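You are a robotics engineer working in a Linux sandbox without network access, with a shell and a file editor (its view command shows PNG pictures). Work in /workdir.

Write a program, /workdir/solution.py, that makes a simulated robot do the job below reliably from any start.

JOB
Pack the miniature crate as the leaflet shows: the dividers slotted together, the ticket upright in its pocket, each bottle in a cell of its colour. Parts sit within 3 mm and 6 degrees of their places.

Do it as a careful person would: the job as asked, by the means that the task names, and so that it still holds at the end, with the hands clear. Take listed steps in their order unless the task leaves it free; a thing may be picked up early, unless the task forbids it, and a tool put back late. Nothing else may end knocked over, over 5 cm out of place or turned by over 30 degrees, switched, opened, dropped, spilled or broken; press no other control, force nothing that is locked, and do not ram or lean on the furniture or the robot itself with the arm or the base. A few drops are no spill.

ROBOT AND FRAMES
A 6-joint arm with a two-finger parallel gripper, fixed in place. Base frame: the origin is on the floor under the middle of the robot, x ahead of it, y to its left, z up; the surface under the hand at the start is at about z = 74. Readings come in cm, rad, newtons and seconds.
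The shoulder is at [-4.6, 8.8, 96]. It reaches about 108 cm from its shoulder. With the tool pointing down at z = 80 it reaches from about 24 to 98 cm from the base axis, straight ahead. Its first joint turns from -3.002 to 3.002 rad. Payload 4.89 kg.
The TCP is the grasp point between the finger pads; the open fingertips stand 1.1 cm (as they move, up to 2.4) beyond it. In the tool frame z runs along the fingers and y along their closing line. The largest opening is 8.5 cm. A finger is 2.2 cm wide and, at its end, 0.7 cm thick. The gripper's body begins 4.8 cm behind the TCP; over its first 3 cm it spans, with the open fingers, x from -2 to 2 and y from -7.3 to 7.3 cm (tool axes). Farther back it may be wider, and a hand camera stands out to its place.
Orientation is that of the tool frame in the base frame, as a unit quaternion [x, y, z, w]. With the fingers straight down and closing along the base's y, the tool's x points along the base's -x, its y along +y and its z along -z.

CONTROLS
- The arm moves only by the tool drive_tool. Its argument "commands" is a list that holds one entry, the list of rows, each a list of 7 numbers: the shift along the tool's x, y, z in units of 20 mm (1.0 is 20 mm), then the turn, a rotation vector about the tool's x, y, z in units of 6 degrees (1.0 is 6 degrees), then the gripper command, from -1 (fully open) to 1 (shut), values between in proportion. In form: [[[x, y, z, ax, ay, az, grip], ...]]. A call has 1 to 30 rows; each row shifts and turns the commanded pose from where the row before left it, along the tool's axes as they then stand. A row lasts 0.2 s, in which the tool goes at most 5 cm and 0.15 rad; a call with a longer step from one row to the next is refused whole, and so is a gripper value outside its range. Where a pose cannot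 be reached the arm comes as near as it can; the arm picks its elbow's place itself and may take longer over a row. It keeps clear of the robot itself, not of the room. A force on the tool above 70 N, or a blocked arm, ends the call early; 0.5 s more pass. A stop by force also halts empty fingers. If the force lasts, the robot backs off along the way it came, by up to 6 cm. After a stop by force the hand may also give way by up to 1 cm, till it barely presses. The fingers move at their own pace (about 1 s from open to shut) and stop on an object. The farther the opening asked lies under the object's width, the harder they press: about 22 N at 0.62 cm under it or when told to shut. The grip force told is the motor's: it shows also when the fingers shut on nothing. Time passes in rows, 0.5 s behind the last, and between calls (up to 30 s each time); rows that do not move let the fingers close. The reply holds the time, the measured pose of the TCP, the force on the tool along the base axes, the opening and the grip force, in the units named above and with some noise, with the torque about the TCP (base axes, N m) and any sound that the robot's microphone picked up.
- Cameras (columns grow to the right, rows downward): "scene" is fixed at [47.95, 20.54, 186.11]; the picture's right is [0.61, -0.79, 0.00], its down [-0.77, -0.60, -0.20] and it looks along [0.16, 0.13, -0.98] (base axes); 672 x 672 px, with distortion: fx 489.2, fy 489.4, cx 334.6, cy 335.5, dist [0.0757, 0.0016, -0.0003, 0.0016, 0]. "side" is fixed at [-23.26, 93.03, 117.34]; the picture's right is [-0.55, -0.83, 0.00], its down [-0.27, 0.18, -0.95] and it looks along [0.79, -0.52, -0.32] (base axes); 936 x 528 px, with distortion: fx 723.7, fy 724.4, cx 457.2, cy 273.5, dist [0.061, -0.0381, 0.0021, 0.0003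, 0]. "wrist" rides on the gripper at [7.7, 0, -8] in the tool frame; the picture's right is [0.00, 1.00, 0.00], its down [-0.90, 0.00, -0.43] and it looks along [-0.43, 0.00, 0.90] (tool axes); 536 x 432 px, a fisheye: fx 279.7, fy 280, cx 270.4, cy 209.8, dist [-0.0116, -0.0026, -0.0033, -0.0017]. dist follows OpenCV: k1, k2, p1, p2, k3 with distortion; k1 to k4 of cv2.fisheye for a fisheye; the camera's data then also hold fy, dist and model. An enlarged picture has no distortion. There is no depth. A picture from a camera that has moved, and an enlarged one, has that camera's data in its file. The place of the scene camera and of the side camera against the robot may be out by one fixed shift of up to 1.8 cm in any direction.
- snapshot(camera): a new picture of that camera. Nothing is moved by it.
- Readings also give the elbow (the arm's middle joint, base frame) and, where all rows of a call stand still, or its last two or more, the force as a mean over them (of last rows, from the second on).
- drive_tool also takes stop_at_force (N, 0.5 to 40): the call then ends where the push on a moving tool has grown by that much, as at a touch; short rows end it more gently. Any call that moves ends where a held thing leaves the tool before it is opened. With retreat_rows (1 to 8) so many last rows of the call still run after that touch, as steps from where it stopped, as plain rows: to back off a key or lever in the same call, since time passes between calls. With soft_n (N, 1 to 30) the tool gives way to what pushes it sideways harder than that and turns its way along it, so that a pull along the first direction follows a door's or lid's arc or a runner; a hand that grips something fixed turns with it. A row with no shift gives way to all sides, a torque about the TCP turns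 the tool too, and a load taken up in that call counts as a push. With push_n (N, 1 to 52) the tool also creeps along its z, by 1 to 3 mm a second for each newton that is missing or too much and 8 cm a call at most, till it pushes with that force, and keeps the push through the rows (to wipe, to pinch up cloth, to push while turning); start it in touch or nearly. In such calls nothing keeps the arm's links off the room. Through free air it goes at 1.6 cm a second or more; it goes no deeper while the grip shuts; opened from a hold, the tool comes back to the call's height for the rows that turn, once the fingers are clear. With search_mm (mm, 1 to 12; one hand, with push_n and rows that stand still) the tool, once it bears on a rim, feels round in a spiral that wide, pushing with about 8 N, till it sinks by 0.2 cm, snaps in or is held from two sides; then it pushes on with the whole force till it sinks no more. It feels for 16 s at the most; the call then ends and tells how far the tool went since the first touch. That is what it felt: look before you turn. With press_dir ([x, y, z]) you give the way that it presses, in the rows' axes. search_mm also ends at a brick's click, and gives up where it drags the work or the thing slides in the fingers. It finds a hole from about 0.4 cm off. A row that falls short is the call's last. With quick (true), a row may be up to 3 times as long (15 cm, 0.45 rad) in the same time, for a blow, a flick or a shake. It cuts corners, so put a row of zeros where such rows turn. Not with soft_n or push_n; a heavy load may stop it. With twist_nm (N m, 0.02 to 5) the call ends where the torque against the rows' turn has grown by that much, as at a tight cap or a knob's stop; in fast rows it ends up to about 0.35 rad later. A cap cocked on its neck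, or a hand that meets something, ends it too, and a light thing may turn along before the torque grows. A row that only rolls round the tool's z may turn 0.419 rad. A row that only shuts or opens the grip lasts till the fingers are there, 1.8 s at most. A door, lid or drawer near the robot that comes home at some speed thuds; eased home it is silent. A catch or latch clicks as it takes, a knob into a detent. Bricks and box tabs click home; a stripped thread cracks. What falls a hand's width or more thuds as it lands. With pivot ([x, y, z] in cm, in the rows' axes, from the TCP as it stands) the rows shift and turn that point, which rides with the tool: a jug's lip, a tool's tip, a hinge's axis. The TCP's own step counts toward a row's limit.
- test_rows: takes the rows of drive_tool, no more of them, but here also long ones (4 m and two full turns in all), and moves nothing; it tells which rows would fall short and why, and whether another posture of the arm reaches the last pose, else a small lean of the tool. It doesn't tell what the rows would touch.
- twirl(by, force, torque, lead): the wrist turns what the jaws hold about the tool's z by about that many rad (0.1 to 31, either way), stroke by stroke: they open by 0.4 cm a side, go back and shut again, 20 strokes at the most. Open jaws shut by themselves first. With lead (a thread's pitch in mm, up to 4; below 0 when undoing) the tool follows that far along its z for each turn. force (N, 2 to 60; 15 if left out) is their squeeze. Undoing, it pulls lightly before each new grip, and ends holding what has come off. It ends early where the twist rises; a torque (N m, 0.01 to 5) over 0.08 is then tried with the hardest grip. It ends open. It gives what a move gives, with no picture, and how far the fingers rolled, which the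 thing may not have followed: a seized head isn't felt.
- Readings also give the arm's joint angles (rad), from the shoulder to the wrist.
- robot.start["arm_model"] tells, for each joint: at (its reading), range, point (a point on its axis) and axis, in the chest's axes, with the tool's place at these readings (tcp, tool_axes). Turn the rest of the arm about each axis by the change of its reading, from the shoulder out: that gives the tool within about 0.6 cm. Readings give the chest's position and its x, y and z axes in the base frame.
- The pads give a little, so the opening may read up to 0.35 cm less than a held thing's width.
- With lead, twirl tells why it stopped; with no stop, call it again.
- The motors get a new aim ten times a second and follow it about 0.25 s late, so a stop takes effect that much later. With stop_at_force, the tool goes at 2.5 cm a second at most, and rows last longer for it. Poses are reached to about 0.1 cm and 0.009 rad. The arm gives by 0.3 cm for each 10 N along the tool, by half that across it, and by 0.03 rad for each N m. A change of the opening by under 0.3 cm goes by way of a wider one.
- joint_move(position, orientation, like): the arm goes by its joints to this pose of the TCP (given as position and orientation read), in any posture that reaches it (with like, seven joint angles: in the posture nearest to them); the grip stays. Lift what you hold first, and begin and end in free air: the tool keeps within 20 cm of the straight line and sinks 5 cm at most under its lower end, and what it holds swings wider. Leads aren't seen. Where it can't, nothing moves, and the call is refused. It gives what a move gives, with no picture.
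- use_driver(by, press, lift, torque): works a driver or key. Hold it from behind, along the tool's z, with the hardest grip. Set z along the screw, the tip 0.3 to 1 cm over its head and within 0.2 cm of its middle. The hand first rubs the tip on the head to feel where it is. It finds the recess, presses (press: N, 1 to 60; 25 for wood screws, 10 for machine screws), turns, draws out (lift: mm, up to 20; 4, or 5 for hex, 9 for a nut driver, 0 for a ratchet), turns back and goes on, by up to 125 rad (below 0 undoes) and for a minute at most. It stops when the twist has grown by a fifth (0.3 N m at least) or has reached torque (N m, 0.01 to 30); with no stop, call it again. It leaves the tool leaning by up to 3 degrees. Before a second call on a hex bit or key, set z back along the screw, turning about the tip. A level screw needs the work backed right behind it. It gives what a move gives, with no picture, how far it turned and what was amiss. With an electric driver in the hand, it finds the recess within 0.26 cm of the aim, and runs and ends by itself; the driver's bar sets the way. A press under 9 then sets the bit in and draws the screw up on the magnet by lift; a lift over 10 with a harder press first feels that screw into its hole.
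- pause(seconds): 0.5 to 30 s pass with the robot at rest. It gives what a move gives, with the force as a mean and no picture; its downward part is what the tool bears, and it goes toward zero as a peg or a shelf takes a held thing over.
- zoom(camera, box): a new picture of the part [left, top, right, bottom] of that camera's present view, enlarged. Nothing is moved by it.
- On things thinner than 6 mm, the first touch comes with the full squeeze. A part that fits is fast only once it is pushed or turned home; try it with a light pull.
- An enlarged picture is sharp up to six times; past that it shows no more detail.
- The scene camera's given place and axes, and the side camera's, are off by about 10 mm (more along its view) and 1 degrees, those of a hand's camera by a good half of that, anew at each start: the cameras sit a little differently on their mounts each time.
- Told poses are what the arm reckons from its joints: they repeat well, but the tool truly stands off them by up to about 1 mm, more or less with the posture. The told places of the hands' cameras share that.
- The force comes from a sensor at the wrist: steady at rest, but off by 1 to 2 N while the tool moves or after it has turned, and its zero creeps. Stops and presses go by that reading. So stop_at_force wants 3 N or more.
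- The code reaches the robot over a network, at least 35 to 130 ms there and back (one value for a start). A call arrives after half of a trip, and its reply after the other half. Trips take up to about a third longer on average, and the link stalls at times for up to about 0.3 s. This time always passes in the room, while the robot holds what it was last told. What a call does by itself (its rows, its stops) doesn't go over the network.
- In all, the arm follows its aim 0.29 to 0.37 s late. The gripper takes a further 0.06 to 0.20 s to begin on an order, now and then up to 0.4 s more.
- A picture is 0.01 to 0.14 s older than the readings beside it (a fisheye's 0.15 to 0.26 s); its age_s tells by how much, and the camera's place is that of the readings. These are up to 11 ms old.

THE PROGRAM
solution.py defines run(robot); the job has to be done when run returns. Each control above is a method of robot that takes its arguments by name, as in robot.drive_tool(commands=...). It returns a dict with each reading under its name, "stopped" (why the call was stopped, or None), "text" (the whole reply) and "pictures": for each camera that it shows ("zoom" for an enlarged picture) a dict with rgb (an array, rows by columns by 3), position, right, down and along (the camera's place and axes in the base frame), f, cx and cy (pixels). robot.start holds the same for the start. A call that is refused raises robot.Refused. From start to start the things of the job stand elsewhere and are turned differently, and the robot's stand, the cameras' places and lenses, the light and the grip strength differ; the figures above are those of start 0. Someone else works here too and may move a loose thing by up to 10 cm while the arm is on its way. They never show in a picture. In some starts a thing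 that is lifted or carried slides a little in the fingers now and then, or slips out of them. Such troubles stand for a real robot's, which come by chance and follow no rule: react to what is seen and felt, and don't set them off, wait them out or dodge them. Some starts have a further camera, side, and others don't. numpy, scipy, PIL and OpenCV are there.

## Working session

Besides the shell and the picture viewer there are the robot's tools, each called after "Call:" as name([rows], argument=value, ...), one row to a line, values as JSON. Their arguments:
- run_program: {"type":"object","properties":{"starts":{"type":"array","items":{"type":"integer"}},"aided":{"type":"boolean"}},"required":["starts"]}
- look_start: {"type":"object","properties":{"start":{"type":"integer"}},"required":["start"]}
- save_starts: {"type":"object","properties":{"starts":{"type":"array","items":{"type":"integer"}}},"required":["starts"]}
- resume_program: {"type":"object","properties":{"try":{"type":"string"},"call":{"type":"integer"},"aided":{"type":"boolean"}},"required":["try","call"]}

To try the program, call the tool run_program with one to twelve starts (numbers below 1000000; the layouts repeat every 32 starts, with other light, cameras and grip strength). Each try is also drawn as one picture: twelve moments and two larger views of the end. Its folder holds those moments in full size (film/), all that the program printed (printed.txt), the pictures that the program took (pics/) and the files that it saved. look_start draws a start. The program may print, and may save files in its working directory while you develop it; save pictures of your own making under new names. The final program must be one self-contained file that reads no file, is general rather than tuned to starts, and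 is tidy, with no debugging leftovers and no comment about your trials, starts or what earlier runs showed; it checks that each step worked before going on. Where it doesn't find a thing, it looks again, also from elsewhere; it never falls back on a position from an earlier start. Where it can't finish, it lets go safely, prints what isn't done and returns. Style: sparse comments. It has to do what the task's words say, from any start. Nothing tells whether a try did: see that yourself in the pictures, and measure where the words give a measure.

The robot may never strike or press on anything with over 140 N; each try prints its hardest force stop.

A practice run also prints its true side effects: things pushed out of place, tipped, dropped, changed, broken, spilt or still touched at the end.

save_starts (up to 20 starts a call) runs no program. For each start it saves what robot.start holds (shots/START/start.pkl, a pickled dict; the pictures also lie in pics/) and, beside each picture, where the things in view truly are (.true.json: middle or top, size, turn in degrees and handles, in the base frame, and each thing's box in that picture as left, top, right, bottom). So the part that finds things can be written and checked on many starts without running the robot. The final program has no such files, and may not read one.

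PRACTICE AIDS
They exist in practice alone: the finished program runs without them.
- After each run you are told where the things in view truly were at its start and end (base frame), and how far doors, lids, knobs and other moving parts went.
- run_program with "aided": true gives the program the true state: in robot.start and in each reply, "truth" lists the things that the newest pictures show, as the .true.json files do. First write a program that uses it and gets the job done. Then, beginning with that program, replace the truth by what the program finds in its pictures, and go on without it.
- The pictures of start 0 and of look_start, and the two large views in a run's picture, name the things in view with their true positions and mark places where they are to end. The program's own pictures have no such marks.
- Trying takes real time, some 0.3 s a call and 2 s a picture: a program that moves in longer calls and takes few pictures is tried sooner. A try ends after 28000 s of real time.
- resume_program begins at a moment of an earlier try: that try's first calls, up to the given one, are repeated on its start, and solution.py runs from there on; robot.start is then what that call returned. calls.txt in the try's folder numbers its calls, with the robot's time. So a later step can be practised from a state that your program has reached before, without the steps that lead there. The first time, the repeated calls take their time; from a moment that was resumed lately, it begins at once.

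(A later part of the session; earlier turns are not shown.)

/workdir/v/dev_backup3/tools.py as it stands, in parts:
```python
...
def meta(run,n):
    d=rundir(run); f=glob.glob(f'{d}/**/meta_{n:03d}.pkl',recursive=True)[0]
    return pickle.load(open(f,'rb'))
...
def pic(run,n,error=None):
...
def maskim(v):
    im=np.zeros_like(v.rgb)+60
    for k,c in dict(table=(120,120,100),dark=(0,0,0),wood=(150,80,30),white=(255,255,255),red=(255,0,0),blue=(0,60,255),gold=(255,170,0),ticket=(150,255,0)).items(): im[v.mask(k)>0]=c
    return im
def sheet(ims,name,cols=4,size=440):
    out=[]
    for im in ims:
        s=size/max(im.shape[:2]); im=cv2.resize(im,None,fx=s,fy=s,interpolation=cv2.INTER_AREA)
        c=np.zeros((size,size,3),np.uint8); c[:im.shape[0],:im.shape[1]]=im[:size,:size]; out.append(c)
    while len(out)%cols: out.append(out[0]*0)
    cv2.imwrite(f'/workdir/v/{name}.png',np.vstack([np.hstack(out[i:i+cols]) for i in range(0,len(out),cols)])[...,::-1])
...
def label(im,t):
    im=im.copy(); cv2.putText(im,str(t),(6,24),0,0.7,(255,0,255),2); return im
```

```bash
cd /workdir/dev; cat p3_vision.py
```

```text
# Seeing

# Mixes of red, green and blue (each over the table's) that are high on one material and zero on the table.
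TINTS = {"dark": (-1 / 3, -1 / 3, -1 / 3), "wood": (1, -1, 0), "ticket": (-1.2, 2.2, -1), "gold": (0, 1, -1),
         "red": (1, -1, 0), "blue": (-0.5, -0.5, 1), "white": (-1, -1, 2)}
LEAST_STEP = {"dark": 0.15, "wood": 0.04, "ticket": 0.12, "gold": 0.1, "red": 0.1, "blue": 0.06, "white": 0.06}


def table_colour(view, centre, near, far):
    """The commonest bright colour of the table top in a ring round a point."""
    grid = np.mgrid[-far:far:1.0, -far:far:1.0, 0:1].reshape(3, -1).T
    points = at_height(centre, TABLE) + grid[(np.hypot(*grid.T[:2]) >= near) & (np.hypot(*grid.T[:2]) <= far)]
    smooth = cv2.GaussianBlur(view.rgb.astype(np.float32), (0, 0), 1.5)
    colours = sample(smooth, view.project(points[view.sees(points)])) + 1
    if len(colours) < 50:
        return None
    colours = colours[colours[:, 1] >= 0.5 * np.percentile(colours[:, 1], 80)]
    hue = np.log(colours[:, [0, 2]] / colours[:, 1:2])
    trials = hue[::len(hue) // 300 + 1]
    alike = np.linalg.norm(hue[None] - trials[:, None], axis=2) < 0.02
    return np.median(colours[alike[alike.sum(1).argmax()]], axis=0)


class Picture(View):
    """A view whose colours are measured against the table's."""

    def __init__(self, picture, table, error):
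        super().__init__(picture)
        self.pose = self.told.nudged(error)
        self.colour = cv2.GaussianBlur(self.rgb.astype(np.float32), (0, 0), 0.9) / np.float32(table)
        self.cache = {}
        self.hand = []

    def tint(self, name):
        if name not in self.cache:
            self.cache[name] = self.colour @ np.float32(TINTS[name])
        return self.cache[name]

    def mask(self, name):
        if "masks" not in self.cache:
            r, g, b = np.log(self.colour + 0.025).transpose(2, 0, 1)
            warm, cool, lit = r - g, b - g, self.colour.max(2) > 0.18
            level = self.rgb / max(215.0, np.sort(self.rgb[..., 0], axis=None)[-40])
            burnt = np.uint8((level.min(2) > 0.84) & (level[..., :2].min(2) > 0.98))
            glare = ((level[..., 0] > 0.97) & (level[..., 1] > 0.88) & (cool < 0.02)
                     | (g > 0.4) & (cool < -0.07) & (warm < 0.07) | (cv2.morphologyEx(burnt, cv2.MORPH_OPEN, np.ones((5, 5))) > 0))
            masks = {"dark": (g < -0.45) & (abs(warm + 0.05) < 0.15) & (cool > 0.08) & (cool < 0.42),
                     "red": lit & (warm > 0.55) & (cool > -0.45),
                     "blue": lit & (cool > 0.45) & (warm < 0.1),
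                     "white": (g > -0.45) & (cool > 0.045) & (cool < 0.3) & (abs(warm + 0.03) < 0.1),
                     "gold": lit & (cool < -0.45) & (warm < 0.05 - 0.36 * cool) & (warm > -0.12) | glare,
                     "ticket": lit & (cool < -0.35) & (warm < -0.22 * cool),
                     "wood": lit & (warm > 0.08) & (warm < 0.55) & (cool < -0.03) & (cool > -2.2 * warm),
                     "table": (g > -1.2) & (abs(warm) < 0.06) & (abs(cool) < 0.06)}
            self.cache["masks"] = {key: value.astype(np.float32) for key, value in masks.items()}
        return self.cache["masks"][name]

    def share(self, name, points):
        """How much of the given points shows that material."""
        values = sample(self.mask(name), self.project(points))
        return np.nan_to_num(values).mean(-1)

    def from_above(self, image, centre, z, half, cell):
        """An image as a map of the plane at height z; the first index is x."""
        steps = np.arange(-half, half + 1e-6, cell)
        grid = np.stack(np.meshgrid(centre[0] + steps, centre[1] + steps, [z], indexing="ij"), -1)[:, :, 0]
        return np.float32(np.nan_to_num(sample(image, self.project(grid))) * self.sees(grid)), grid


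def hull_order(view, points):
    rays = unit(points - view.pose.p)
    axis = unit(rays.mean(0))
    across = unit(np.cross(axis, view.pose.R[:, 0]))
    flat = np.c_[rays @ across, rays @ np.cross(axis, across)] / np.maximum(rays @ axis, 0.05)[:, None]
    return cv2.convexHull(np.float32(flat * 1000), returnPoints=False)[:, 0]


def outline(view, corners, spacing):
    """Points on a convex piece's silhouette, and the outward directions there."""
    ring = corners[hull_order(view, corners)]
    points, outward = [], []
    for a, b in zip(ring, np.roll(ring, -1, axis=0)):
        normal = unit(np.cross(b - a, a - view.pose.p))
        normal *= np.sign(normal @ (a - corners.mean(0)))
        count = int(np.linalg.norm(b - a) / spacing) + (3 if len(corners) < 20 else 1)
        points.append(a + np.outer((np.arange(count) + 1) / (count + 1), b - a))
        outward.append(np.tile(normal, (count, 1)))
    return np.concatenate(points), np.concatenate(outward)


def covered(view, points, corners, margin=0.0):
    """Which points lie, for this camera, within a convex piece's silhouette."""
    ring = corners[hull_order(view, corners)] - view.pose.p
    normals = unit(np.cross(ring, np.roll(ring, -1, axis=0)))
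    normals *= np.sign(normals @ ring.mean(0))[:, None]
    return ((points - view.pose.p) @ normals.T > -margin * np.linalg.norm(points - view.pose.p, axis=-1)[..., None]
            / np.linalg.norm(ring.mean(0))).all(-1)


def in_view(view, pieces):
    return [piece for piece in pieces if view.sees(piece, -100).any()]


def hidden(view, points, cover=()):
    """Which points the hand or the given pieces hide."""
    pieces = view.hand + in_view(view, cover)
    return np.any([np.zeros(len(points), bool)] + [covered(view, points, piece, 0.12) for piece in pieces], 0)


def in_sight(view, pose, points, tint):
    return ~hidden(view, points)


def edge_planes(view, points, outward, tint, reach):
    """Seeks the material's edge across each outline point. Returns which were found, and for those
    the normals (camera axes) of the planes through the camera and the edge."""
    steps = np.linspace(-1, 1, 2 * int(np.clip(reach / 0.012, 12, 60)) + 1) * (reach + 0.06)
    line = points[:, None] + steps[None, :, None] * outward[:, None]
    profile = sample(view.tint(tint), view.project(line))
    profile[~view.sees(line)] = np.nan
    gap = max(1, int(round(0.05 / (steps[1] - steps[0]))))
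    drop = np.nan_to_num(profile[:, :-2 * gap] - profile[:, 2 * gap:])
    if tint != "dark":
        drop *= profile[:, 2 * gap:] < 0.75 * profile[:, :-2 * gap]
    best = np.clip((drop * np.exp(-0.3 * (steps[gap:-gap] / reach) ** 2)).argmax(1), 1, drop.shape[1] - 2)
    before, peak, after = (drop[np.arange(len(drop)), best + k] for k in (-1, 0, 1))
    shift = np.clip(0.5 * (before - after) / np.minimum(before - 2 * peak + after, -1e-6), -1, 1)
    edge = points + outward * (steps[best + gap] + shift * (steps[1] - steps[0]))[:, None]
    ray = unit(edge - view.pose.p)
    normal = unit(outward - ray * (outward * ray).sum(1)[:, None])
    found = peak > LEAST_STEP[tint] * 0.6
    return found, normal[found] @ view.pose.R


def settle(residuals, x, sigma, scale):
    """Robust Gauss-Newton; sigma is the prior spread of x about zero, and zero holds a value fixed."""
    free = np.flatnonzero(sigma)
    x = x.copy()
    for _ in range(6):
        r = residuals(x)
        J = np.stack([(residuals(x + 1e-4 * np.eye(len(x))[i]) - r) / 1e-4 for i in free], 1)
        weight = 1 / (1 + (r / scale) ** 2) ** 2 / 0.05 ** 2
        prior = 1 / sigma[free] ** 2
        x[free] -= np.linalg.solve(J.T @ (J * weight[:, None]) + np.diag(prior), J.T @ (weight * r) + prior * x[free])
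    return x


class Fit:
    """Moves a model until its outline lies on the edges in the views. With camera_sigma, the
    views' common mounting error is found as well."""

    def __init__(self, views, pieces, pose, sigma, reaches, keep=None, camera_sigma=np.zeros(6), error=None):
        x = np.r_[np.zeros(6), np.zeros(6) if error is None else error]
        sigma = np.r_[sigma, camera_sigma].astype(float)
        eye = (lambda view, x: view.pose) if error is None else (lambda view, x: view.told.nudged(x[6:]))
        self.support, self.marks = 0.0, []
        for reach in reaches:
            marks, tried, now = [], 0, pose.nudged(x[:6])
            for view in views:
                view = copy.copy(view)
                view.pose = eye(view, x)
                for corners, tint in pieces:
                    points, outward = outline(view, now(corners), 0.35)
                    use = view.sees(points, 4) & (keep(view, now, points, tint) if keep else True)
                    if use.any():
                        found, normals = edge_planes(view, points[use], outward[use], tint, reach)
                        marks.append((view, now.inverse()(points[use][found]), normals))
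                        tried += use.sum()
            if sum(len(mark[1]) for mark in marks) < 6:
                self.support = 0.0
                break

            def residuals(x):
                model = pose.nudged(x[:6])
                return np.concatenate([((eye(view, x).inverse() * model)(points) * normals).sum(1)
                                       for view, points, normals in marks])

            x = settle(residuals, x, sigma, max(0.06, reach / 2))
            close = abs(residuals(x)) < 0.07
            self.support = close.sum() / tried
            self.marks = np.concatenate([mark[1] for mark in marks])[close]
            #D
            self.debug = (marks, residuals(x))
            #E
        self.pose, self.shift, self.error = pose.nudged(x[:6]), x[:6], x[6:]


def find_crate(view, centre, half):
    """The dark rectangle of the crate's size with the table all round it, or None."""
    cell = 0.5
    dark, grid = view.from_above(view.mask("dark"), centre, TABLE + RIM - 1, half, cell)
    table, _ = view.from_above(view.mask("table"), centre, TABLE + RIM - 1, half, cell)
    x, y = np.mgrid[-34:35, -34:35] * cell
    best = (0.62, None)
    for yaw in np.arange(0, np.pi, np.pi / 30):
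        u, v = x * np.cos(yaw) + y * np.sin(yaw), y * np.cos(yaw) - x * np.sin(yaw)
        beyond = np.maximum(abs(u) - CRATE_HALF[0], abs(v) - CRATE_HALF[1])
        inside, ring = np.float32(beyond < -0.3), np.float32((beyond > 0.8) & (beyond < 3.5))
        blur = lambda image, kernel: cv2.filter2D(image, -1, kernel / kernel.sum(), borderType=0)
        score = blur(dark, inside) ** 2 * (1 - blur(dark, ring)) * np.minimum(1, 0.4 + 1.2 * blur(table, ring))
        i = np.unravel_index(score.argmax(), score.shape)
        if score[i] > best[0]:
            best = (score[i], standing(*grid[i][:2], TABLE, yaw))
    return best[1]


def crate_edges(view, crate, points, tint):
    """The rim's edges against the table, away from the pocket on either side."""
    x, y, z = crate.inverse()(points).T
    eye = crate.inverse()(view.pose.p)
    clear = np.where(abs(x) > CRATE_HALF[0] - 0.01, CRATE_HALF[0] - eye[0] * np.sign(x), CRATE_HALF[1] - eye[1] * np.sign(y))
    return (z > RIM - 0.01) & (clear > 1.0) & ((abs(x) > 4.2) | (clear > 5.0))


def read_leaflet(view, crate):
    """The colours in the leaflet's view from above, as rows from the back, and the leaflet's pose; or None."""
    count, _, stats, centres = cv2.connectedComponentsWithStats(np.uint8(view.mask("gold")))
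    centres = centres[1:][stats[1:, 4] >= 8]
    if not 12 <= len(centres) <= 400:
        return None
    cells = np.array([(c, r) for r in range(3) for c in range(4)], float)
    angle = np.arange(16) * np.pi / 8
    rings = cells[:, None] + 0.345 * np.c_[np.cos(angle), np.sin(angle)]
    best = (0.8, None)
    for corner in centres:
        near = centres[np.argsort(np.linalg.norm(centres - corner, axis=1))[1:6]] - corner
        for right, down in itertools.permutations(near, 2):
            if right[0] * down[1] - right[1] * down[0] < 0.6 * np.linalg.norm(right) * np.linalg.norm(down):
                continue
            guess = corner + cells @ [right, down]
            gaps = np.linalg.norm(guess[:, None] - centres, axis=2)
            if gaps.min(1).max() > 0.6 * np.linalg.norm(right) or len(set(gaps.argmin(1))) < 12:
                continue
            dots = centres[gaps.argmin(1)]
            H = cv2.findHomography(cells, dots)[0]
            if H is None:
                continue
            warp = lambda p: cv2.perspectiveTransform(p.reshape(-1, 1, 2), H).reshape(p.shape)
            spots = view.on_plane(dots, TABLE + 4)
            upright = flat_distance(spots[:4].mean(0), crate.p) > flat_distance(spots[8:].mean(0), crate.p)
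            if not upright or abs(warp(cells) - dots).max() > 0.1 * np.linalg.norm(right):
                continue
            shares = np.nan_to_num([sample(view.mask(colour), warp(rings)).mean(1) for colour in COLOURS])
            if shares.max(0).mean() > best[0] and shares.max(0).min() > 0.55:
                row = view.on_plane(dots[4:8], TABLE + DISC_RISE * np.cos(LEAFLET_LEAN))
                if abs(np.linalg.norm(row[3] - row[0]) / (3 * DISC_PITCH) - 1) < 0.25:
                    pose = standing(*row.mean(0), bearing(row[3] - row[0]))
                    best = (shares.max(0).mean(), ([COLOURS[i] for i in shares.argmax(0)], pose))
    return best[1]


def colourful_patch(view):
    """The box round the places where red, blue, gold and paper lie close together: the leaflet's drawings."""
    size = int(view.f[0] * 0.16) | 1
    near = [cv2.blur(view.mask(name), (size, size)) > least for name, least in (("red", 0.002), ("white", 0.25))]
    near.append(cv2.blur(view.mask("table"), (size, size)) < 0.3)
    count, _, stats, _ = cv2.connectedComponentsWithStats(cv2.dilate(np.uint8(np.all(near, 0)), np.ones((size, size))))
    return [(x, y, x + w, y + h) for x, y, w, h, _ in sorted(stats[1:], key=lambda s: -s[4])[:3]]


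def silhouette(view, pieces, shrink=1):
    image = np.zeros((view.rgb.shape[0] // shrink, view.rgb.shape[1] // shrink), np.uint8)
    for corners in pieces:
        pixels = np.clip((view.project(corners) + 0.5) / shrink - 0.5, -4000, 4000)
        cv2.fillConvexPoly(image, cv2.convexHull(np.int32(pixels * 8)), 1, shift=3)
    return image


def find_patch(view, mask, crate, width):
    """The middle of the mask's largest patch of about that width on the table, or None."""
    patches, grid = view.from_above(mask, crate.p, TABLE + 3, 70, 0.5)
    score = cv2.blur(patches, (2 * width + 1, 2 * width + 1))
    i = np.unravel_index(score.argmax(), score.shape)
    near = (np.linalg.norm(grid - grid[i], axis=-1) < 0.8 * width) & (patches > 0.5)
    return grid[near].mean(0) if score[i] > 0.25 else None


def find_rack(view, centre, parts):
    """The pose at which the rack, with these parts in it, best covers the wood in the picture, or None."""
    size = (view.rgb.shape[1] // 3, view.rgb.shape[0] // 3)
    small = lambda name: cv2.resize(view.mask(name), size, interpolation=cv2.INTER_AREA)
    gain = np.maximum(small("wood"), small("ticket")) - small("table")
    yellow = small("ticket")
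    pieces = [part.slot(part.plate.corners) for part in parts] + [RACK]
    tickets = [part.slot(TICKET.corners) for part in parts if part.plate is TICKET]

    def score(x):
        rack = standing(x[0], x[1], TABLE, x[2])
        whole, ticket = (silhouette(view, map(rack, group), 3) for group in (pieces, tickets))
        return (gain * whole).sum() + 2 * (yellow * ticket).sum(), whole.sum()

    def climb(x, steps):
        top = score(x)[0]
        for step in steps:
            moves = np.r_[np.eye(3), -np.eye(3)] * [step, step, step / 10]
            for _ in range(12):
                value, there = max(((score(x + move)[0], x + move) for move in moves), key=lambda t: t[0])
                if value <= top:
                    break
                top, x = value, there
        return top, x

    tops = sorted((climb(np.r_[centre[:2], yaw], (2.0, 1.0)) for yaw in np.arange(12) * np.pi / 6), key=lambda t: -t[0])
    top, x = max((climb(x, (1.0, 0.5, 0.25, 0.12, 0.06)) for _, x in tops[:3]), key=lambda t: t[0])
    #D
    dbg('rack score', top / max(1, score(x)[1]), np.round(x, 2), np.degrees(x[2]))
    #E
    return standing(x[0], x[1], TABLE, x[2]) if top > 0.7 * max(1, score(x)[1]) else None


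def stray_map(view, plate, known):
    """Above zero where the plate's material shows outside the known things, below zero where it cannot be."""
    material = np.maximum(view.mask("ticket"), view.mask("gold")) if plate is TICKET else view.mask("wood")
    material = cv2.morphologyEx(material, cv2.MORPH_CLOSE, np.ones((7, 7)))
    clear = 1 - cv2.dilate(silhouette(view, in_view(view, known) + view.hand), np.ones((5, 5)))
    return clear * (material - (1 - material) * (0.3 + 0.7 * view.mask("table")))


def find_plate(views, plate, centre, known):
    """The pose, at any tilt, in which the plate best covers what the known things leave unexplained; or None."""
    cells = box(span(0.5, plate.length - 0.5, 1.1) - plate.length / 2, (0,), span(0.5, plate.height - 0.5, 1.1) - plate.height / 2)
    maps = [cv2.GaussianBlur(stray_map(view, plate, known), (0, 0), 0.35 * view.f[0] / np.linalg.norm(centre - view.pose.p))
            for view in views]

    def score(x):
        R = Rotation.from_euler("ZYX", x[:, 3:]).as_matrix()
        points = x[:, None, :3] + cells @ R.transpose(0, 2, 1)
        total = 3 * np.minimum(0, points[..., 2].min(1) - TABLE)
        for view, gain in zip(views, maps):
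            ray = x[:, :3] - view.pose.p
            area = (abs((unit(ray) * R[:, :, 1]).sum(1)) + 0.08) * (25 / np.linalg.norm(ray, axis=1)) ** 2
            total += area * np.nan_to_num(sample(gain, view.project(points))).mean(1)
        return total * plate.length * plate.height / len(views)

    random = np.random.default_rng(0)
    x = random.uniform([-10, -10, 0.2, 0, -0.15, 0], [10, 10, 7, np.pi, 0.15, np.pi], (12000, 6)) + np.r_[centre[:2], TABLE, 0, 0, 0]
    for count, step in zip(np.geomspace(120, 6, 30).astype(int), np.geomspace(1.2, 0.04, 30)):
        x = x[np.argsort(-score(x))[:count]]
        trials = x + step * random.normal(size=(40, count, 6)) * [1, 1, 0.7, 0.15, 0.08, 0.25] * (np.arange(40) > 0)[:, None, None]
        x = trials[score(trials.reshape(-1, 6)).reshape(40, count).argmax(0), np.arange(count)]
    best = x[score(x).argmax()]
    rough = Pose(best[:3], Rotation.from_euler("ZYX", best[3:]).as_matrix())
    fit = Fit(views, [(plate.corners - plate.middle, plate.tint)], rough, np.array([1, 1, 1, 0.3, 0.1, 0.1]), (0.7, 0.5, 0.3, 0.15, 0.1),
              lambda view, pose, points, tint: ~hidden(view, points, known))
    dbg('find_plate', score(x).max().round(1), best.round(2).tolist(), fit.shift.round(2), round(fit.support, 2), len(fit.marks))
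    if fit.support < 0.45 or len(fit.marks) < 25:
        return None
    level = lambda points: np.nan_to_num([sample(view.tint(plate.tint), view.project(points)).mean() for view in views]).mean()
    ways = [fit.pose * Pose(np.zeros(3), rot([turn, 0, 0])) * Pose(-plate.middle) for turn in (0, np.pi)]
    dbg('ways', ['%.2f %.2f' % (pose.R[2, 2], level(pose(plate.marks)) / level(pose(plate.blank))) for pose in ways])
    pose = min(ways, key=lambda pose: level(pose(plate.marks)) / level(pose(plate.blank)) - (pose.R[2, 2] > 0.85))
    return pose if pose.R[2, 1] > 0 else pose * HALF_TURN


class Part:
    """A plate with its slot in the rack and its seat in the crate."""

    def __init__(self, plate, slot, x, y, yaw=0.0):
        self.plate, self.name, self.skin = plate, plate.name, plate.skin
        self.slot = Pose([0, 4.0 * slot - 10, RACK_FLOOR + plate.height])
        self.seat = standing(x, y, (POCKET_FLOOR if plate is TICKET else FLOOR) + plate.height, yaw)
        self.pose = None
        self.place = "rack"
        self.failures = 0


class Bottle:
    skin = BOTTLE_SKIN

    def __init__(self, colour, pose, score=0.0):
        self.colour, self.pose, self.score = colour, pose, score
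        self.name = colour + " bottle"
        self.failures = 0

    @property
    def upright(self):
        return self.pose.R[2, 2] > 0.9

    @property
    def middle(self):
        return self.pose([0, 0, BOTTLE_H / 2])

    @property
    def pieces(self):
        return [(CAP, "gold"), (BODY, self.colour)]


def bottle_edges(view, pose, points, tint):
    return ~hidden(view, points, [] if tint == "gold" else [pose(CAP)])


def cap_shows(view, pose):
    return view.share("gold", pose(lathe([(BOTTLE_H, 0.2), (BOTTLE_H, 0.5)], 8))) > 0.6


def lying(cap, yaw):
    """The pose of a bottle on its side, from the middle of its cap and the way that it points."""
    foot = at_height(cap, TABLE + BOTTLE_R) - heading(yaw) * (CAP_FOOT + BOTTLE_H) / 2
    return Pose(foot, rot(yaw * UP) @ rot([0, np.pi / 2, 0]))


def judge_bottle(view, pose):
    """How well a bottle at this pose explains the picture, and its colour."""
    body = pose(lathe([(z, 1.4) for z in (1.5, 3, 4.5, 5.5, 6.2)], 10))
    cap = pose(lathe([(z, 0.6) for z in (8.2, 8.8, 9.4)], 6))
    body = body[~covered(view, body, pose(CAP), 0.15)]
    if len(body) < 5 or not view.sees(cap).all():
        return 0.0, COLOURS[0]
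    shares = [view.share(colour, body) for colour in COLOURS]
    colour = COLOURS[int(np.argmax(shares))]
    points, outward = outline(view, pose(BODY[::2]), 0.7)
    spill = view.share(colour, points + 0.7 * outward)
    points, outward = outline(view, pose(CAP[::2]), 0.7)
    spill = max(spill, view.share("gold", points + 0.5 * outward))
    return max(shares) * view.share("gold", cap) * (1 - 0.8 * spill), colour


def find_bottles(view, crate):
    """All bottles on the table in a picture, standing or lying, found from their gold caps."""
    _, _, stats, centres = cv2.connectedComponentsWithStats(np.uint8(view.mask("gold")))
    bottles = []
    for area, centre in zip(stats[1:, 4], centres[1:]):
        if area < 8 or view.rays(centre)[0, 2] > -0.25:
            continue
        foot = at_height(view.on_plane(centre, TABLE + (CAP_FOOT + BOTTLE_H) / 2)[0], TABLE)
        expected = cv2.contourArea(cv2.convexHull(np.float32(view.project(foot + CAP))))
        if not 0.25 < area / max(expected, 1) < 1.7:
            continue
        trials = [Pose(foot)]
        if judge_bottle(view, trials[0])[0] < 0.75:
            cap = view.on_plane(centre, TABLE + BOTTLE_R)[0]
            trials += [lying(cap, yaw) for yaw in np.arange(36) * np.pi / 18]
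        (score, colour), pose = max(((judge_bottle(view, pose), pose) for pose in trials), key=lambda t: t[0][0])
        bottle = Bottle(colour, pose, score)
        if score > 0.42 and (abs(crate.inverse()(bottle.middle)[:2]) > CRATE_HALF).any():
            bottles.append(bottle)
    return bottles
```

```bash
cd /workdir/runs; ls | tail -20; ls 016_start1 | head -5; f=$(find 016_start1 -name log.txt); grep -n "" $f | sed -n '60,175p' | cut -c1-210
```

```text
013_start10
013_start2
013_start4
013_start7
013_start8
013_start9
014_start0
014_start1
014_start2
014_start4
014_start7
014_start9
015_start0
015_start5
015_start7
016_start1
016_start2
016_start3
016_start4
016_start9
calls.txt
film
film.png
log.txt
meta_001.pkl
60:move [36.77 84.21 93.  ] miss [0.01 0.04 0.01] [-0.002 -0.001  0.001] F [  0.8   0.7  -0.1 -10.   21.    0. ] w 8.53 0.0 t 55.9   
61:  pic 17 wrist fallen call 35
62:bottles seen 0 known 12 packed 0
63:route 0 3.0
64:move [38.3  85.24 93.  ] miss [-0.04 -0.05  0.06] [-0.002  0.001  0.003] F [-0.  -0.4 -0.1  1.  -2.   1. ] w 8.53 0.1 t 60.0   
65:  pic 18 wrist fallen call 37
66:bottles seen 0 known 12 packed 0
67:route 0 3.0
68:move [37.73 86.05 93.02] miss [ 0.01  0.03 -0.13] [-0.003 -0.003 -0.005] F [ 0.9  1.2 -0.3 -2.  31.   1. ] w 8.53 0.0 t 65.0   
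69:move [37.27 86.76 93.  ] miss [ 0.04  0.03 -0.17] [-0.001 -0.001 -0.004] F [ 1.4  2.6 -0.6 -2.  67.   0. ] w 8.53 0.1 t 69.5   
70:  pic 19 wrist fallen call 40
71:bottles seen 0 known 12 packed 0
72:rack refit [-0.22  0.59  0.    0.    0.   -0.01] 0.43
73:find_plate 2.6 [36.85, 84.5, 77.48, 3.02, -0.06, 3.02] [-0.04 -0.28  1.32 -0.08 -0.   -0.  ] 0.34 88
74:  pic 20 scene fallen call 41
75:route 0 -0.95
76:move [71.97 83.5  93.  ] miss [-3.52  0.12  0.88] [0.05  0.03  0.127] F [-2.7 -1.5  1.9  6.  50.  -9. ] w 8.64 1.5 t 75.0 stopped in row 15: the force on the tool passed its limit at 70 N (the  stops so far:
77:MISHAP stopped in row 15: the force on the tool passed its limit at 70 N (the readings are from after the stop); the commanded pose is now the measured one call 42
78:route 1 -0.28
79:move [35.75 85.76 93.  ] miss [-0.09  0.09 -0.14] [-0.002  0.004  0.001] F [ 0.9  1.3 -0.6 -3.  36.   0. ] w 8.53 0.0 t 78.6   stops so far: 1, the hardest at 70 N
80:  pic 21 wrist fallen call 44
81:bottles seen 0 known 12 packed 0
82:route 0 3.0
83:move [36.76 84.22 93.  ] miss [-0.02  0.04  0.02] [-0.001 -0.001 -0.   ] F [ 0.   0.6 -0.3 -4.   7.   1. ] w 8.53 0.2 t 82.7   stops so far: 1, the hardest at 70 N
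84:  pic 22 wrist fallen call 46
85:bottles seen 0 known 12 packed 0
86:route 0 3.0
87:move [38.3  85.22 93.  ] miss [0.01 0.05 0.  ] [-0.004  0.     0.005] F [-0.2 -0.3 -0.3  4.   0.  -1. ] w 8.53 0.0 t 86.9   stops so far: 1, the hardest at 70 N
88:  pic 23 wrist fallen call 48
89:bottles seen 0 known 12 packed 0
90:route 0 3.0
91:move [37.76 86.07 93.  ] miss [-0.02  0.05  0.03] [0.001 0.    0.002] F [ 1.2  0.8 -0.2  4.  37.   1. ] w 8.53 0.0 t 91.8   stops so far: 1, the hardest at 70 N
92:move [37.29 86.76 93.  ] miss [-0.05 -0.02  0.13] [-0.001  0.    -0.002] F [ 1.7  3.  -0.9 -7.  66.   0. ] w 8.53 0.2 t 96.4   stops so far: 1, the hardest at 70 N
93:  pic 24 wrist fallen call 51
94:bottles seen 0 known 12 packed 0
95:rack refit [-0.01  0.2   0.    0.    0.    0.  ] 0.47
96:find_plate 2.8 [36.35, 84.77, 77.56, 2.24, 0.12, 3.04] [ 0.2  -0.03  1.22 -0.11 -0.01 -0.04] 0.37 84
97:  pic 25 scene fallen call 52
98:route 0 -1.71
99:move [75.21 82.95 93.  ] miss [-32.39   3.06   0.04] [-0.129  0.079  1.34 ] F [  0.9   3.3  -0.8 -16.   55.   -1. ] w 8.53 0.0 t 99.8   out of reach, approached as far as the arm can: row 3 (row 3: joint 3 a
100:MISHAP the arm fell short call 53
101:route 0 3.0
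102:move [35.75 85.76 93.  ] miss [-0.    0.04  0.05] [-0.002 -0.001 -0.005] F [ 1.3  1.9  0.2 -8.  47.   0. ] w 8.53 0.0 t 103.4   stops so far: 1, the hardest at 70 N
103:  pic 26 wrist fallen call 55
104:bottles seen 0 known 12 packed 0
105:route 0 3.0
106:move [36.76 84.22 93.  ] miss [ 0.04  0.03 -0.02] [ 0.001 -0.001 -0.003] F [ 0.1 -0.1  0.2 10.  10.  -3. ] w 8.53 0.1 t 107.5   stops so far: 1, the hardest at 70 N
107:  pic 27 wrist fallen call 57
108:bottles seen 0 known 12 packed 0
109:route 0 3.0
110:move [38.3  85.22 93.  ] miss [ 0.02  0.03 -0.04] [-0.006 -0.    -0.   ] F [-0.1 -0.6 -0.   8.  -7.  -1. ] w 8.53 0.0 t 111.7   stops so far: 1, the hardest at 70 N
111:  pic 28 wrist fallen call 59
112:bottles seen 0 known 12 packed 0
113:route 0 3.0
114:move [37.76 86.07 92.99] miss [ 0.   -0.05  0.05] [-0.006 -0.001 -0.   ] F [ 0.3  0.9 -0.1  3.  23.  -2. ] w 8.53 0.2 t 116.7   stops so far: 1, the hardest at 70 N
115:move [37.29 86.76 93.  ] miss [-0.01 -0.05  0.16] [-0.001  0.003  0.   ] F [ 1.2  2.9 -0.5 -6.  57.  -2. ] w 8.53 0.1 t 121.2   stops so far: 1, the hardest at 70 N
116:  pic 29 wrist fallen call 62
117:bottles seen 0 known 12 packed 0
118:rack refit [0.01 0.   0.   0.   0.   0.  ] 0.44
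119:find_plate 2.9 [36.67, 84.53, 77.54, 3.02, -0.04, 3.01] [-0.27 -0.32  1.48 -0.06  0.01  0.  ] 0.37 97
120:  pic 30 scene fallen call 63
121:route 0 -1.72
122:move [75.16 82.96 93.  ] miss [-3.222e+01  3.120e+00  2.000e-02] [-0.133  0.081  1.33 ] F [  0.8   2.9  -0.8 -11.   51.   -3. ] w 8.53 0.0 t 124.7   out of reach, approached as far as the arm can: row 3 (ro
123:MISHAP the arm fell short call 64
124:route 0 3.0
125:move [35.75 85.76 93.  ] miss [-0.04 -0.05  0.04] [ 0.005 -0.004 -0.001] F [ 1.2  1.4 -0.2  3.  43.   0. ] w 8.53 0.1 t 128.3   stops so far: 1, the hardest at 70 N
126:  pic 31 wrist fallen call 66
127:bottles seen 0 known 12 packed 0
128:route 0 3.0
129:move [36.76 84.22 93.  ] miss [-0.04 -0.07 -0.02] [-0.001 -0.001 -0.003] F [ 0.1  0.2 -0.   5.   8.  -1. ] w 8.53 0.1 t 132.4   stops so far: 1, the hardest at 70 N
130:  pic 32 wrist fallen call 68
131:bottles seen 0 known 12 packed 0
132:route 0 3.0
133:move [38.3  85.22 93.  ] miss [0.05 0.01 0.01] [-0.002  0.004  0.001] F [-0.3 -0.8 -0.6 14.  -7.   0. ] w 8.53 0.0 t 136.6   stops so far: 1, the hardest at 70 N
134:  pic 33 wrist fallen call 70
135:bottles seen 0 known 12 packed 0
136:route 0 3.0
137:move [37.77 86.06 93.  ] miss [-0.02 -0.01  0.08] [ 0.003 -0.002 -0.003] F [ 0.9  1.4  0.  -4.  31.   0. ] w 8.53 0.0 t 141.5   stops so far: 1, the hardest at 70 N
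138:move [37.29 86.76 93.  ] miss [ 0.01 -0.04  0.1 ] [-0.001  0.006 -0.001] F [ 1.6  3.  -0.  -9.  64.  -1. ] w 8.53 0.1 t 146.1   stops so far: 1, the hardest at 70 N
139:  pic 34 wrist fallen call 73
140:bottles seen 0 known 12 packed 0
141:rack refit [-0.01 -0.25  0.    0.    0.   -0.  ] 0.39
142:find_plate 2.5 [36.38, 84.87, 77.43, 2.26, 0.11, 3.0] [ 0.13 -0.09  1.03 -0.1   0.01 -0.03] 0.35 80
143:  pic 35 scene fallen call 74
144:route 0 -1.71
145:move [75.17 83.   93.  ] miss [-3.246e+01  3.070e+00  3.000e-02] [-0.128  0.081  1.341] F [  1.2   3.3  -0.7 -17.   57.   -1. ] w 8.53 0.1 t 149.6   out of reach, approached as far as the arm can: row 3 (ro
146:MISHAP the arm fell short call 75
147:route 0 3.0
148:move [35.75 85.76 93.  ] miss [-0.01  0.03 -0.02] [0.002 0.002 0.001] F [ 1.   1.6 -0.3 -4.  37.  -1. ] w 8.53 0.0 t 153.1   stops so far: 1, the hardest at 70 N
149:  pic 36 wrist fallen call 77
150:bottles seen 0 known 12 packed 0
151:route 0 3.0
152:move [36.76 84.22 93.  ] miss [ 0.02 -0.01  0.11] [0.003 0.003 0.001] F [ 0.2  0.3 -0.2  0.   3.  -1. ] w 8.53 0.1 t 157.4   stops so far: 1, the hardest at 70 N
153:  pic 37 wrist fallen call 79
154:bottles seen 0 known 12 packed 0
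155:route 0 3.0
156:move [38.3  85.22 93.  ] miss [ 0.03  0.03 -0.02] [ 0.    -0.001 -0.003] F [-0.  -0.4 -0.2  8.  -4.  -1. ] w 8.53 0.1 t 161.5   stops so far: 1, the hardest at 70 N
157:  pic 38 wrist fallen call 81
158:bottles seen 0 known 12 packed 0
159:route 0 3.0
160:move [37.76 86.07 92.99] miss [-0.04 -0.06  0.07] [0.001 0.001 0.002] F [ 0.4  1.1 -0.6  1.  24.  -1. ] w 8.53 0.0 t 166.5   stops so far: 1, the hardest at 70 N
161:move [37.29 86.76 93.  ] miss [-0.03 -0.06  0.15] [-0.003  0.006 -0.003] F [ 1.6  2.6 -0.5 -3.  68.   0. ] w 8.53 0.0 t 171.1   stops so far: 1, the hardest at 70 N
162:  pic 39 wrist fallen call 84
163:bottles seen 0 known 12 packed 0
164:rack refit [0.02 0.26 0.   0.   0.   0.  ] 0.49
165:find_plate 2.9 [36.42, 84.67, 77.44, 2.24, 0.08, -0.1] [ 0.08  0.11 -0.78 -0.   -0.03  0.01] 0.28 72
166:  pic 40 scene fallen call 85
167:route 0 -1.71
168:move [75.17 82.97 93.  ] miss [-32.28   3.07   0.05] [-0.138  0.073  1.334] F [ 1.3  2.8 -1.2 -8.  57.  -2. ] w 8.53 0.1 t 174.6   out of reach, approached as far as the arm can: row 3 (row 3: joint 3 at it
169:MISHAP the arm fell short call 86
170:route 0 3.0
171:move [35.75 85.76 93.  ] miss [ 0.01 -0.03  0.08] [ 0.     0.002 -0.001] F [ 0.8  1.4 -0.5  0.  40.   0. ] w 8.53 0.0 t 178.1   stops so far: 1, the hardest at 70 N
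172:  pic 41 wrist fallen call 88
173:bottles seen 0 known 12 packed 0
174:route 0 3.0
175:move [36.76 84.22 93.  ] miss [0.01 0.   0.01] [-0.008  0.001 -0.002] F [ 0.1 -0.  -0.4  9.   7.  -1. ] w 8.53 0.1 t 182.2   stops so far: 1, the hardest at 70 N
```

```bash
cd /workdir/dev; cat > t13.py <<'E'
from tools import *
r=(16,1)
ims=[label(pic(r,n).rgb,n) for n in (16,17,18,19,20)]
ims+= [maskim(pic(r,n)) for n in (16,17,18)]
sheet(ims,'a',4,480)
m=meta(r,19); 
for t in (m['truth'].get('things') if isinstance(m['truth'],dict) else m['truth']) or []:
    if 'bottle' not in t['name']: print(t)
print(m['rack'],m['leaflet'])
E
python3 t13.py; sed -n '40,60p' ../runs/016_start1/log.txt | cut -c1-200; tail -60 ../runs/016_start1/log.txt | grep -v "^move\|^route\|pic " | cut -c1-200
```

```text
{'name': 'long divider', 'centre': [35.1, 82.1, 77.6], 'size': [16.8, 0.3, 6.0], 'yaw': -29.0, 'tilt': 0, 'foot_top_z': [74.6, 80.6]}
{'name': 'long divider', 'centre': [37.7, 87.1, 77.0], 'size': [16.8, 0.3, 6.0], 'yaw': -29.0, 'tilt': 10, 'foot_top_z': [74.0, 80.0]}
{'name': 'short divider', 'centre': [29.3, 71.6, 77.6], 'size': [12.7, 0.3, 6.0], 'yaw': -29.0, 'tilt': 0, 'foot_top_z': [74.6, 80.6]}
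{'name': 'short divider', 'centre': [31.2, 75.1, 77.6], 'size': [12.7, 0.3, 6.0], 'yaw': -29.0, 'tilt': 0, 'foot_top_z': [74.6, 80.6]}
{'name': 'short divider', 'centre': [33.2, 78.6, 77.6], 'size': [12.7, 0.3, 6.0], 'yaw': -29.0, 'tilt': 0, 'foot_top_z': [74.6, 80.6]}
{'name': 'batch ticket', 'centre': [27.3, 68.1, 77.9], 'size': [5.6, 0.2, 6.6], 'yaw': -29.0, 'tilt': 0, 'foot_top_z': [74.6, 81.2]}
{'name': 'round red miniature', 'centre': [61.2, 24.6, 78.9], 'size': [3.5, 3.5, 9.8], 'yaw': 166.0, 'tilt': 0, 'foot_top_z': [74.0, 83.8]}
{'name': 'round blue miniature', 'centre': [50.9, 39.4, 78.9], 'size': [3.5, 3.5, 9.8], 'yaw': -111.0, 'tilt': 0, 'foot_top_z': [74.0, 83.8]}
{'name': 'round white miniature', 'centre': [66.1, 31.7, 78.9], 'size': [3.5, 3.5, 9.8], 'yaw': 102.0, 'tilt': 0, 'foot_top_z': [74.0, 83.8]}
{'name': 'round red miniature', 'centre': [56.0, 66.4, 78.9], 'size': [3.5, 3.5, 9.8], 'yaw': -135.0, 'tilt': 0, 'foot_top_z': [74.0, 83.8]}
{'name': 'round blue miniature', 'centre': [44.0, 32.7, 78.9], 'size': [3.5, 3.5, 9.8], 'yaw': 155.0, 'tilt': 0, 'foot_top_z': [74.0, 83.8]}
{'name': 'round white miniature', 'centre': [78.5, 54.6, 78.9], 'size': [3.5, 3.5, 9.8], 'yaw': 159.0, 'tilt': 0, 'foot_top_z': [74.0, 83.8]}
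{'name': 'round red miniature', 'centre': [59.0, 60.2, 78.9], 'size': [3.5, 3.5, 9.8], 'yaw': -30.0, 'tilt': 0, 'foot_top_z': [74.0, 83.8]}
{'name': 'round blue miniature', 'centre': [84.2, 29.5, 78.9], 'size': [3.5, 3.5, 9.8], 'yaw': 155.0, 'tilt': 0, 'foot_top_z': [74.0, 83.8]}
{'name': 'round white miniature', 'centre': [73.9, 17.9, 78.9], 'size': [3.5, 3.5, 9.8], 'yaw': 148.0, 'tilt': 0, 'foot_top_z': [74.0, 83.8]}
{'name': 'round red miniature', 'centre': [76.5, 45.5, 78.9], 'size': [3.5, 3.5, 9.8], 'yaw': -158.0, 'tilt': 0, 'foot_top_z': [74.0, 83.8]}
(array([32.41011028, 76.54932494, 74.        ]), array([[ 0.8804433 ,  0.47415145,  0.        ],
       [-0.47415145,  0.8804433 ,  0.        ],
       [ 0.        ,  0.        ,  1.        ]])) (array([72.10544465, 64.27110325, 78.16553206]), array([[ 0.70487373,  0.7093328 ,  0.        ],
       [-0.7093328 ,  0.70487373,  0.        ],
       [ 0.        ,  0.        ,  1.        ]]))
bottles seen 12 known 12 packed 0
plan long divider [-0.    0.   -0.63] lean 0.0 tilt [0. 0. 0.]
route 0 3.0
move [37.15 85.35 87.32] miss [ 0.01 -0.03  0.01] [-0.004  0.001 -0.001] F [ -0.6  -1.2   1.2   5.  -29.    3. ] w 6.05 0.1 t 33.9   
  pic 15 wrist long divider hover call 24
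plate long divider [-0.176  0.033 -0.019  0.005  0.    -0.01 ] 0.76 [37.01 85.47 80.58] -28.902209054304876
    truth long divider [36.9, 85.5, 77.6] off [-0.12  0.02  0.02] yaw -29.0 tilt 0
plan long divider [-0.    0.   -0.63] lean 0.0 tilt [0. 0. 0.]
move [37.02 85.49 83.57] miss [ 0.04 -0.02 -0.01] [-0.004  0.001 -0.001] F [ -0.3  -0.7   1.1  -6.  -29.    2. ] w 2.05 0.0 t 35.5   
move [37.02 85.49 79.97] miss [ 0.05  0.02 -0.01] [0.003 0.003 0.005] F [ 0.4 -0.3 -0.2  6.   7.   1. ] w 2.05 0.1 t 37.9  6 
fingers 0 -> 0.32 28.0 F [ 0.  -0.8 -0.   4.   6.   6. ] t 39.4   HELD long divider [-0.07  0.02  2.34] tilt 0 z [74.6, 80.6]
move [37.02 85.49 81.97] miss [ 0.02  0.04 -0.05] [ 0.002 -0.002  0.003] F [-0.3 -1.  -0.6 14.  -5.   0. ] w 0.27 27.9 t 41.1    HELD long divider [-0.1  -0.03  2.32] tilt 2 z [76.5, 82.7]
move [37.95 86.83 82.9 ] miss [ 0.02 -0.01 -0.06] [ 0.004 -0.     0.001] F [-0.3 -0.1 -0.6  4.  -5.   0. ] w 0.27 28.1 t 42.5    HELD long divider [-0.05  0.03  2.25] tilt 5 z [77.1, 84.0]
fingers 1.6 -> 1.59 0.0 F [-0.1 -0.6 -0.4 11.   1.   1. ] t 43.9  
move [37.96 86.82 89.86] miss [0.01 0.02 0.05] [-0.002 -0.004  0.001] F [-0.3 -0.3 -0.2  6.  -4.   2. ] w 1.59 0.0 t 45.8   
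route 0 3.0
move [35.75 85.74 93.  ] miss [0.06 0.   0.02] [-0.005 -0.005  0.   ] F [ 1.4  1.8 -0.3 -2.  49.   1. ] w 8.53 0.0 t 51.8   
  pic 16 wrist fallen call 33
bottles seen 0 known 12 packed 0
route 0 3.0
move [36.77 84.21 93.  ] miss [0.01 0.04 0.01] [-0.002 -0.001  0.001] F [  0.8   0.7  -0.1 -10.   21.    0. ] w 8.53 0.0 t 55.9   
hook plan rise 0.0 x 0 lean 0 depth 2.1 opening 1.5
NOTE hook
fingers 0 -> 0.27 27.7 F [ 0.  -0.1  0.2  3.   4.   0. ] t 341.5  stops so far: 1, the hardest at 70 N HELD long divider [ 0.13 -0.03  3.45] tilt 10 z [74.0, 80.0]
NOTE regrip 0.19
plan long divider [ 0.    0.   -0.63] lean 0.0 tilt [0. 0. 0.]
fingers 0.75 -> 0.81 0.1 F [ 0.2 -0.7 -0.  12.   2.  -1. ] t 357.8  stops so far: 1, the hardest at 70 N
fingers 0 -> 0.27 28.4 F [ 0.  -0.2  0.4  5.   1.  -1. ] t 360.7  stops so far: 1, the hardest at 70 N HELD long divider [-0.02 -0.08  2.44] tilt 0 z [74.0, 80.0]
held long divider [ 0.101 -0.005 -0.002 -0.    -0.    -0.002] 0.99
    truth long divider [51.9, 50.6, 89.7] off [-0.15  0.15 -0.06] yaw -45.0 tilt 0
crate refit [ 0.006 -0.006  0.     0.     0.     0.   ] 0.85 90
   feel 5.31 [0. 0. 0.] [-0.2  0.2 -0.2] -0.3 [0.05 0.01 5.34]
   feel 5.17 [0. 0. 0.] [ 0.1 -0.2  0.4] 1.6 [ 0.06 -0.    5.23]
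   feel 5.03 [0. 0. 0.] [-0.   0.1  0.3] -4.1 [-0.05  0.06  5.05]
   feel 4.89 [0. 0. 0.] [-0.1  0.4 -0.2] -4.6 [0.01 0.01 4.85]
   feel 4.75 [0. 0. 0.] [ 0.2 -0.2  0.2] 2.2 [0.03 0.   4.76]
   feel 4.61 [0. 0. 0.] [ 0.1 -0.4 -0.2] -6.9 [-0.01 -0.05  4.55]
   feel 4.47 [0. 0. 0.] [ 0.6  0.1 -0.2] 5.8 [-0.01 -0.07  4.49]
   feel 4.33 [0. 0. 0.] [ 0.3 -0.5 -0.4] 8.0 [-0.03  0.1   4.39]
   feel 4.19 [0. 0. 0.] [-0.2 -0.3 -0.2] 1.7 [0.05 0.01 4.19]
   feel 4.05 [0. 0. 0.] [-0.1 -0.1  0.2] 2.9 [-0.    0.    3.99]
   feel 3.91 [0. 0. 0.] [-0.4 -0.3 -0.2] -5.5 [ 0.   -0.05  3.9 ]
gap 0.08187364212389525
fingers 1.2 -> 1.19 0.1 F [ 0.5  0.5  0.5 -6.   9.   2. ] t 394.1  stops so far: 1, the hardest at 70 N
crate refit [-0.029  0.015  0.     0.     0.     0.   ] 0.78 145
seated long divider [-0.001  0.061 -0.105  0.    -0.     0.   ] 0.98 1.0
    truth long divider [45.6, 57.0, 77.4] off [-0.13  0.08  0.  ] yaw -45.0 tilt 0
```

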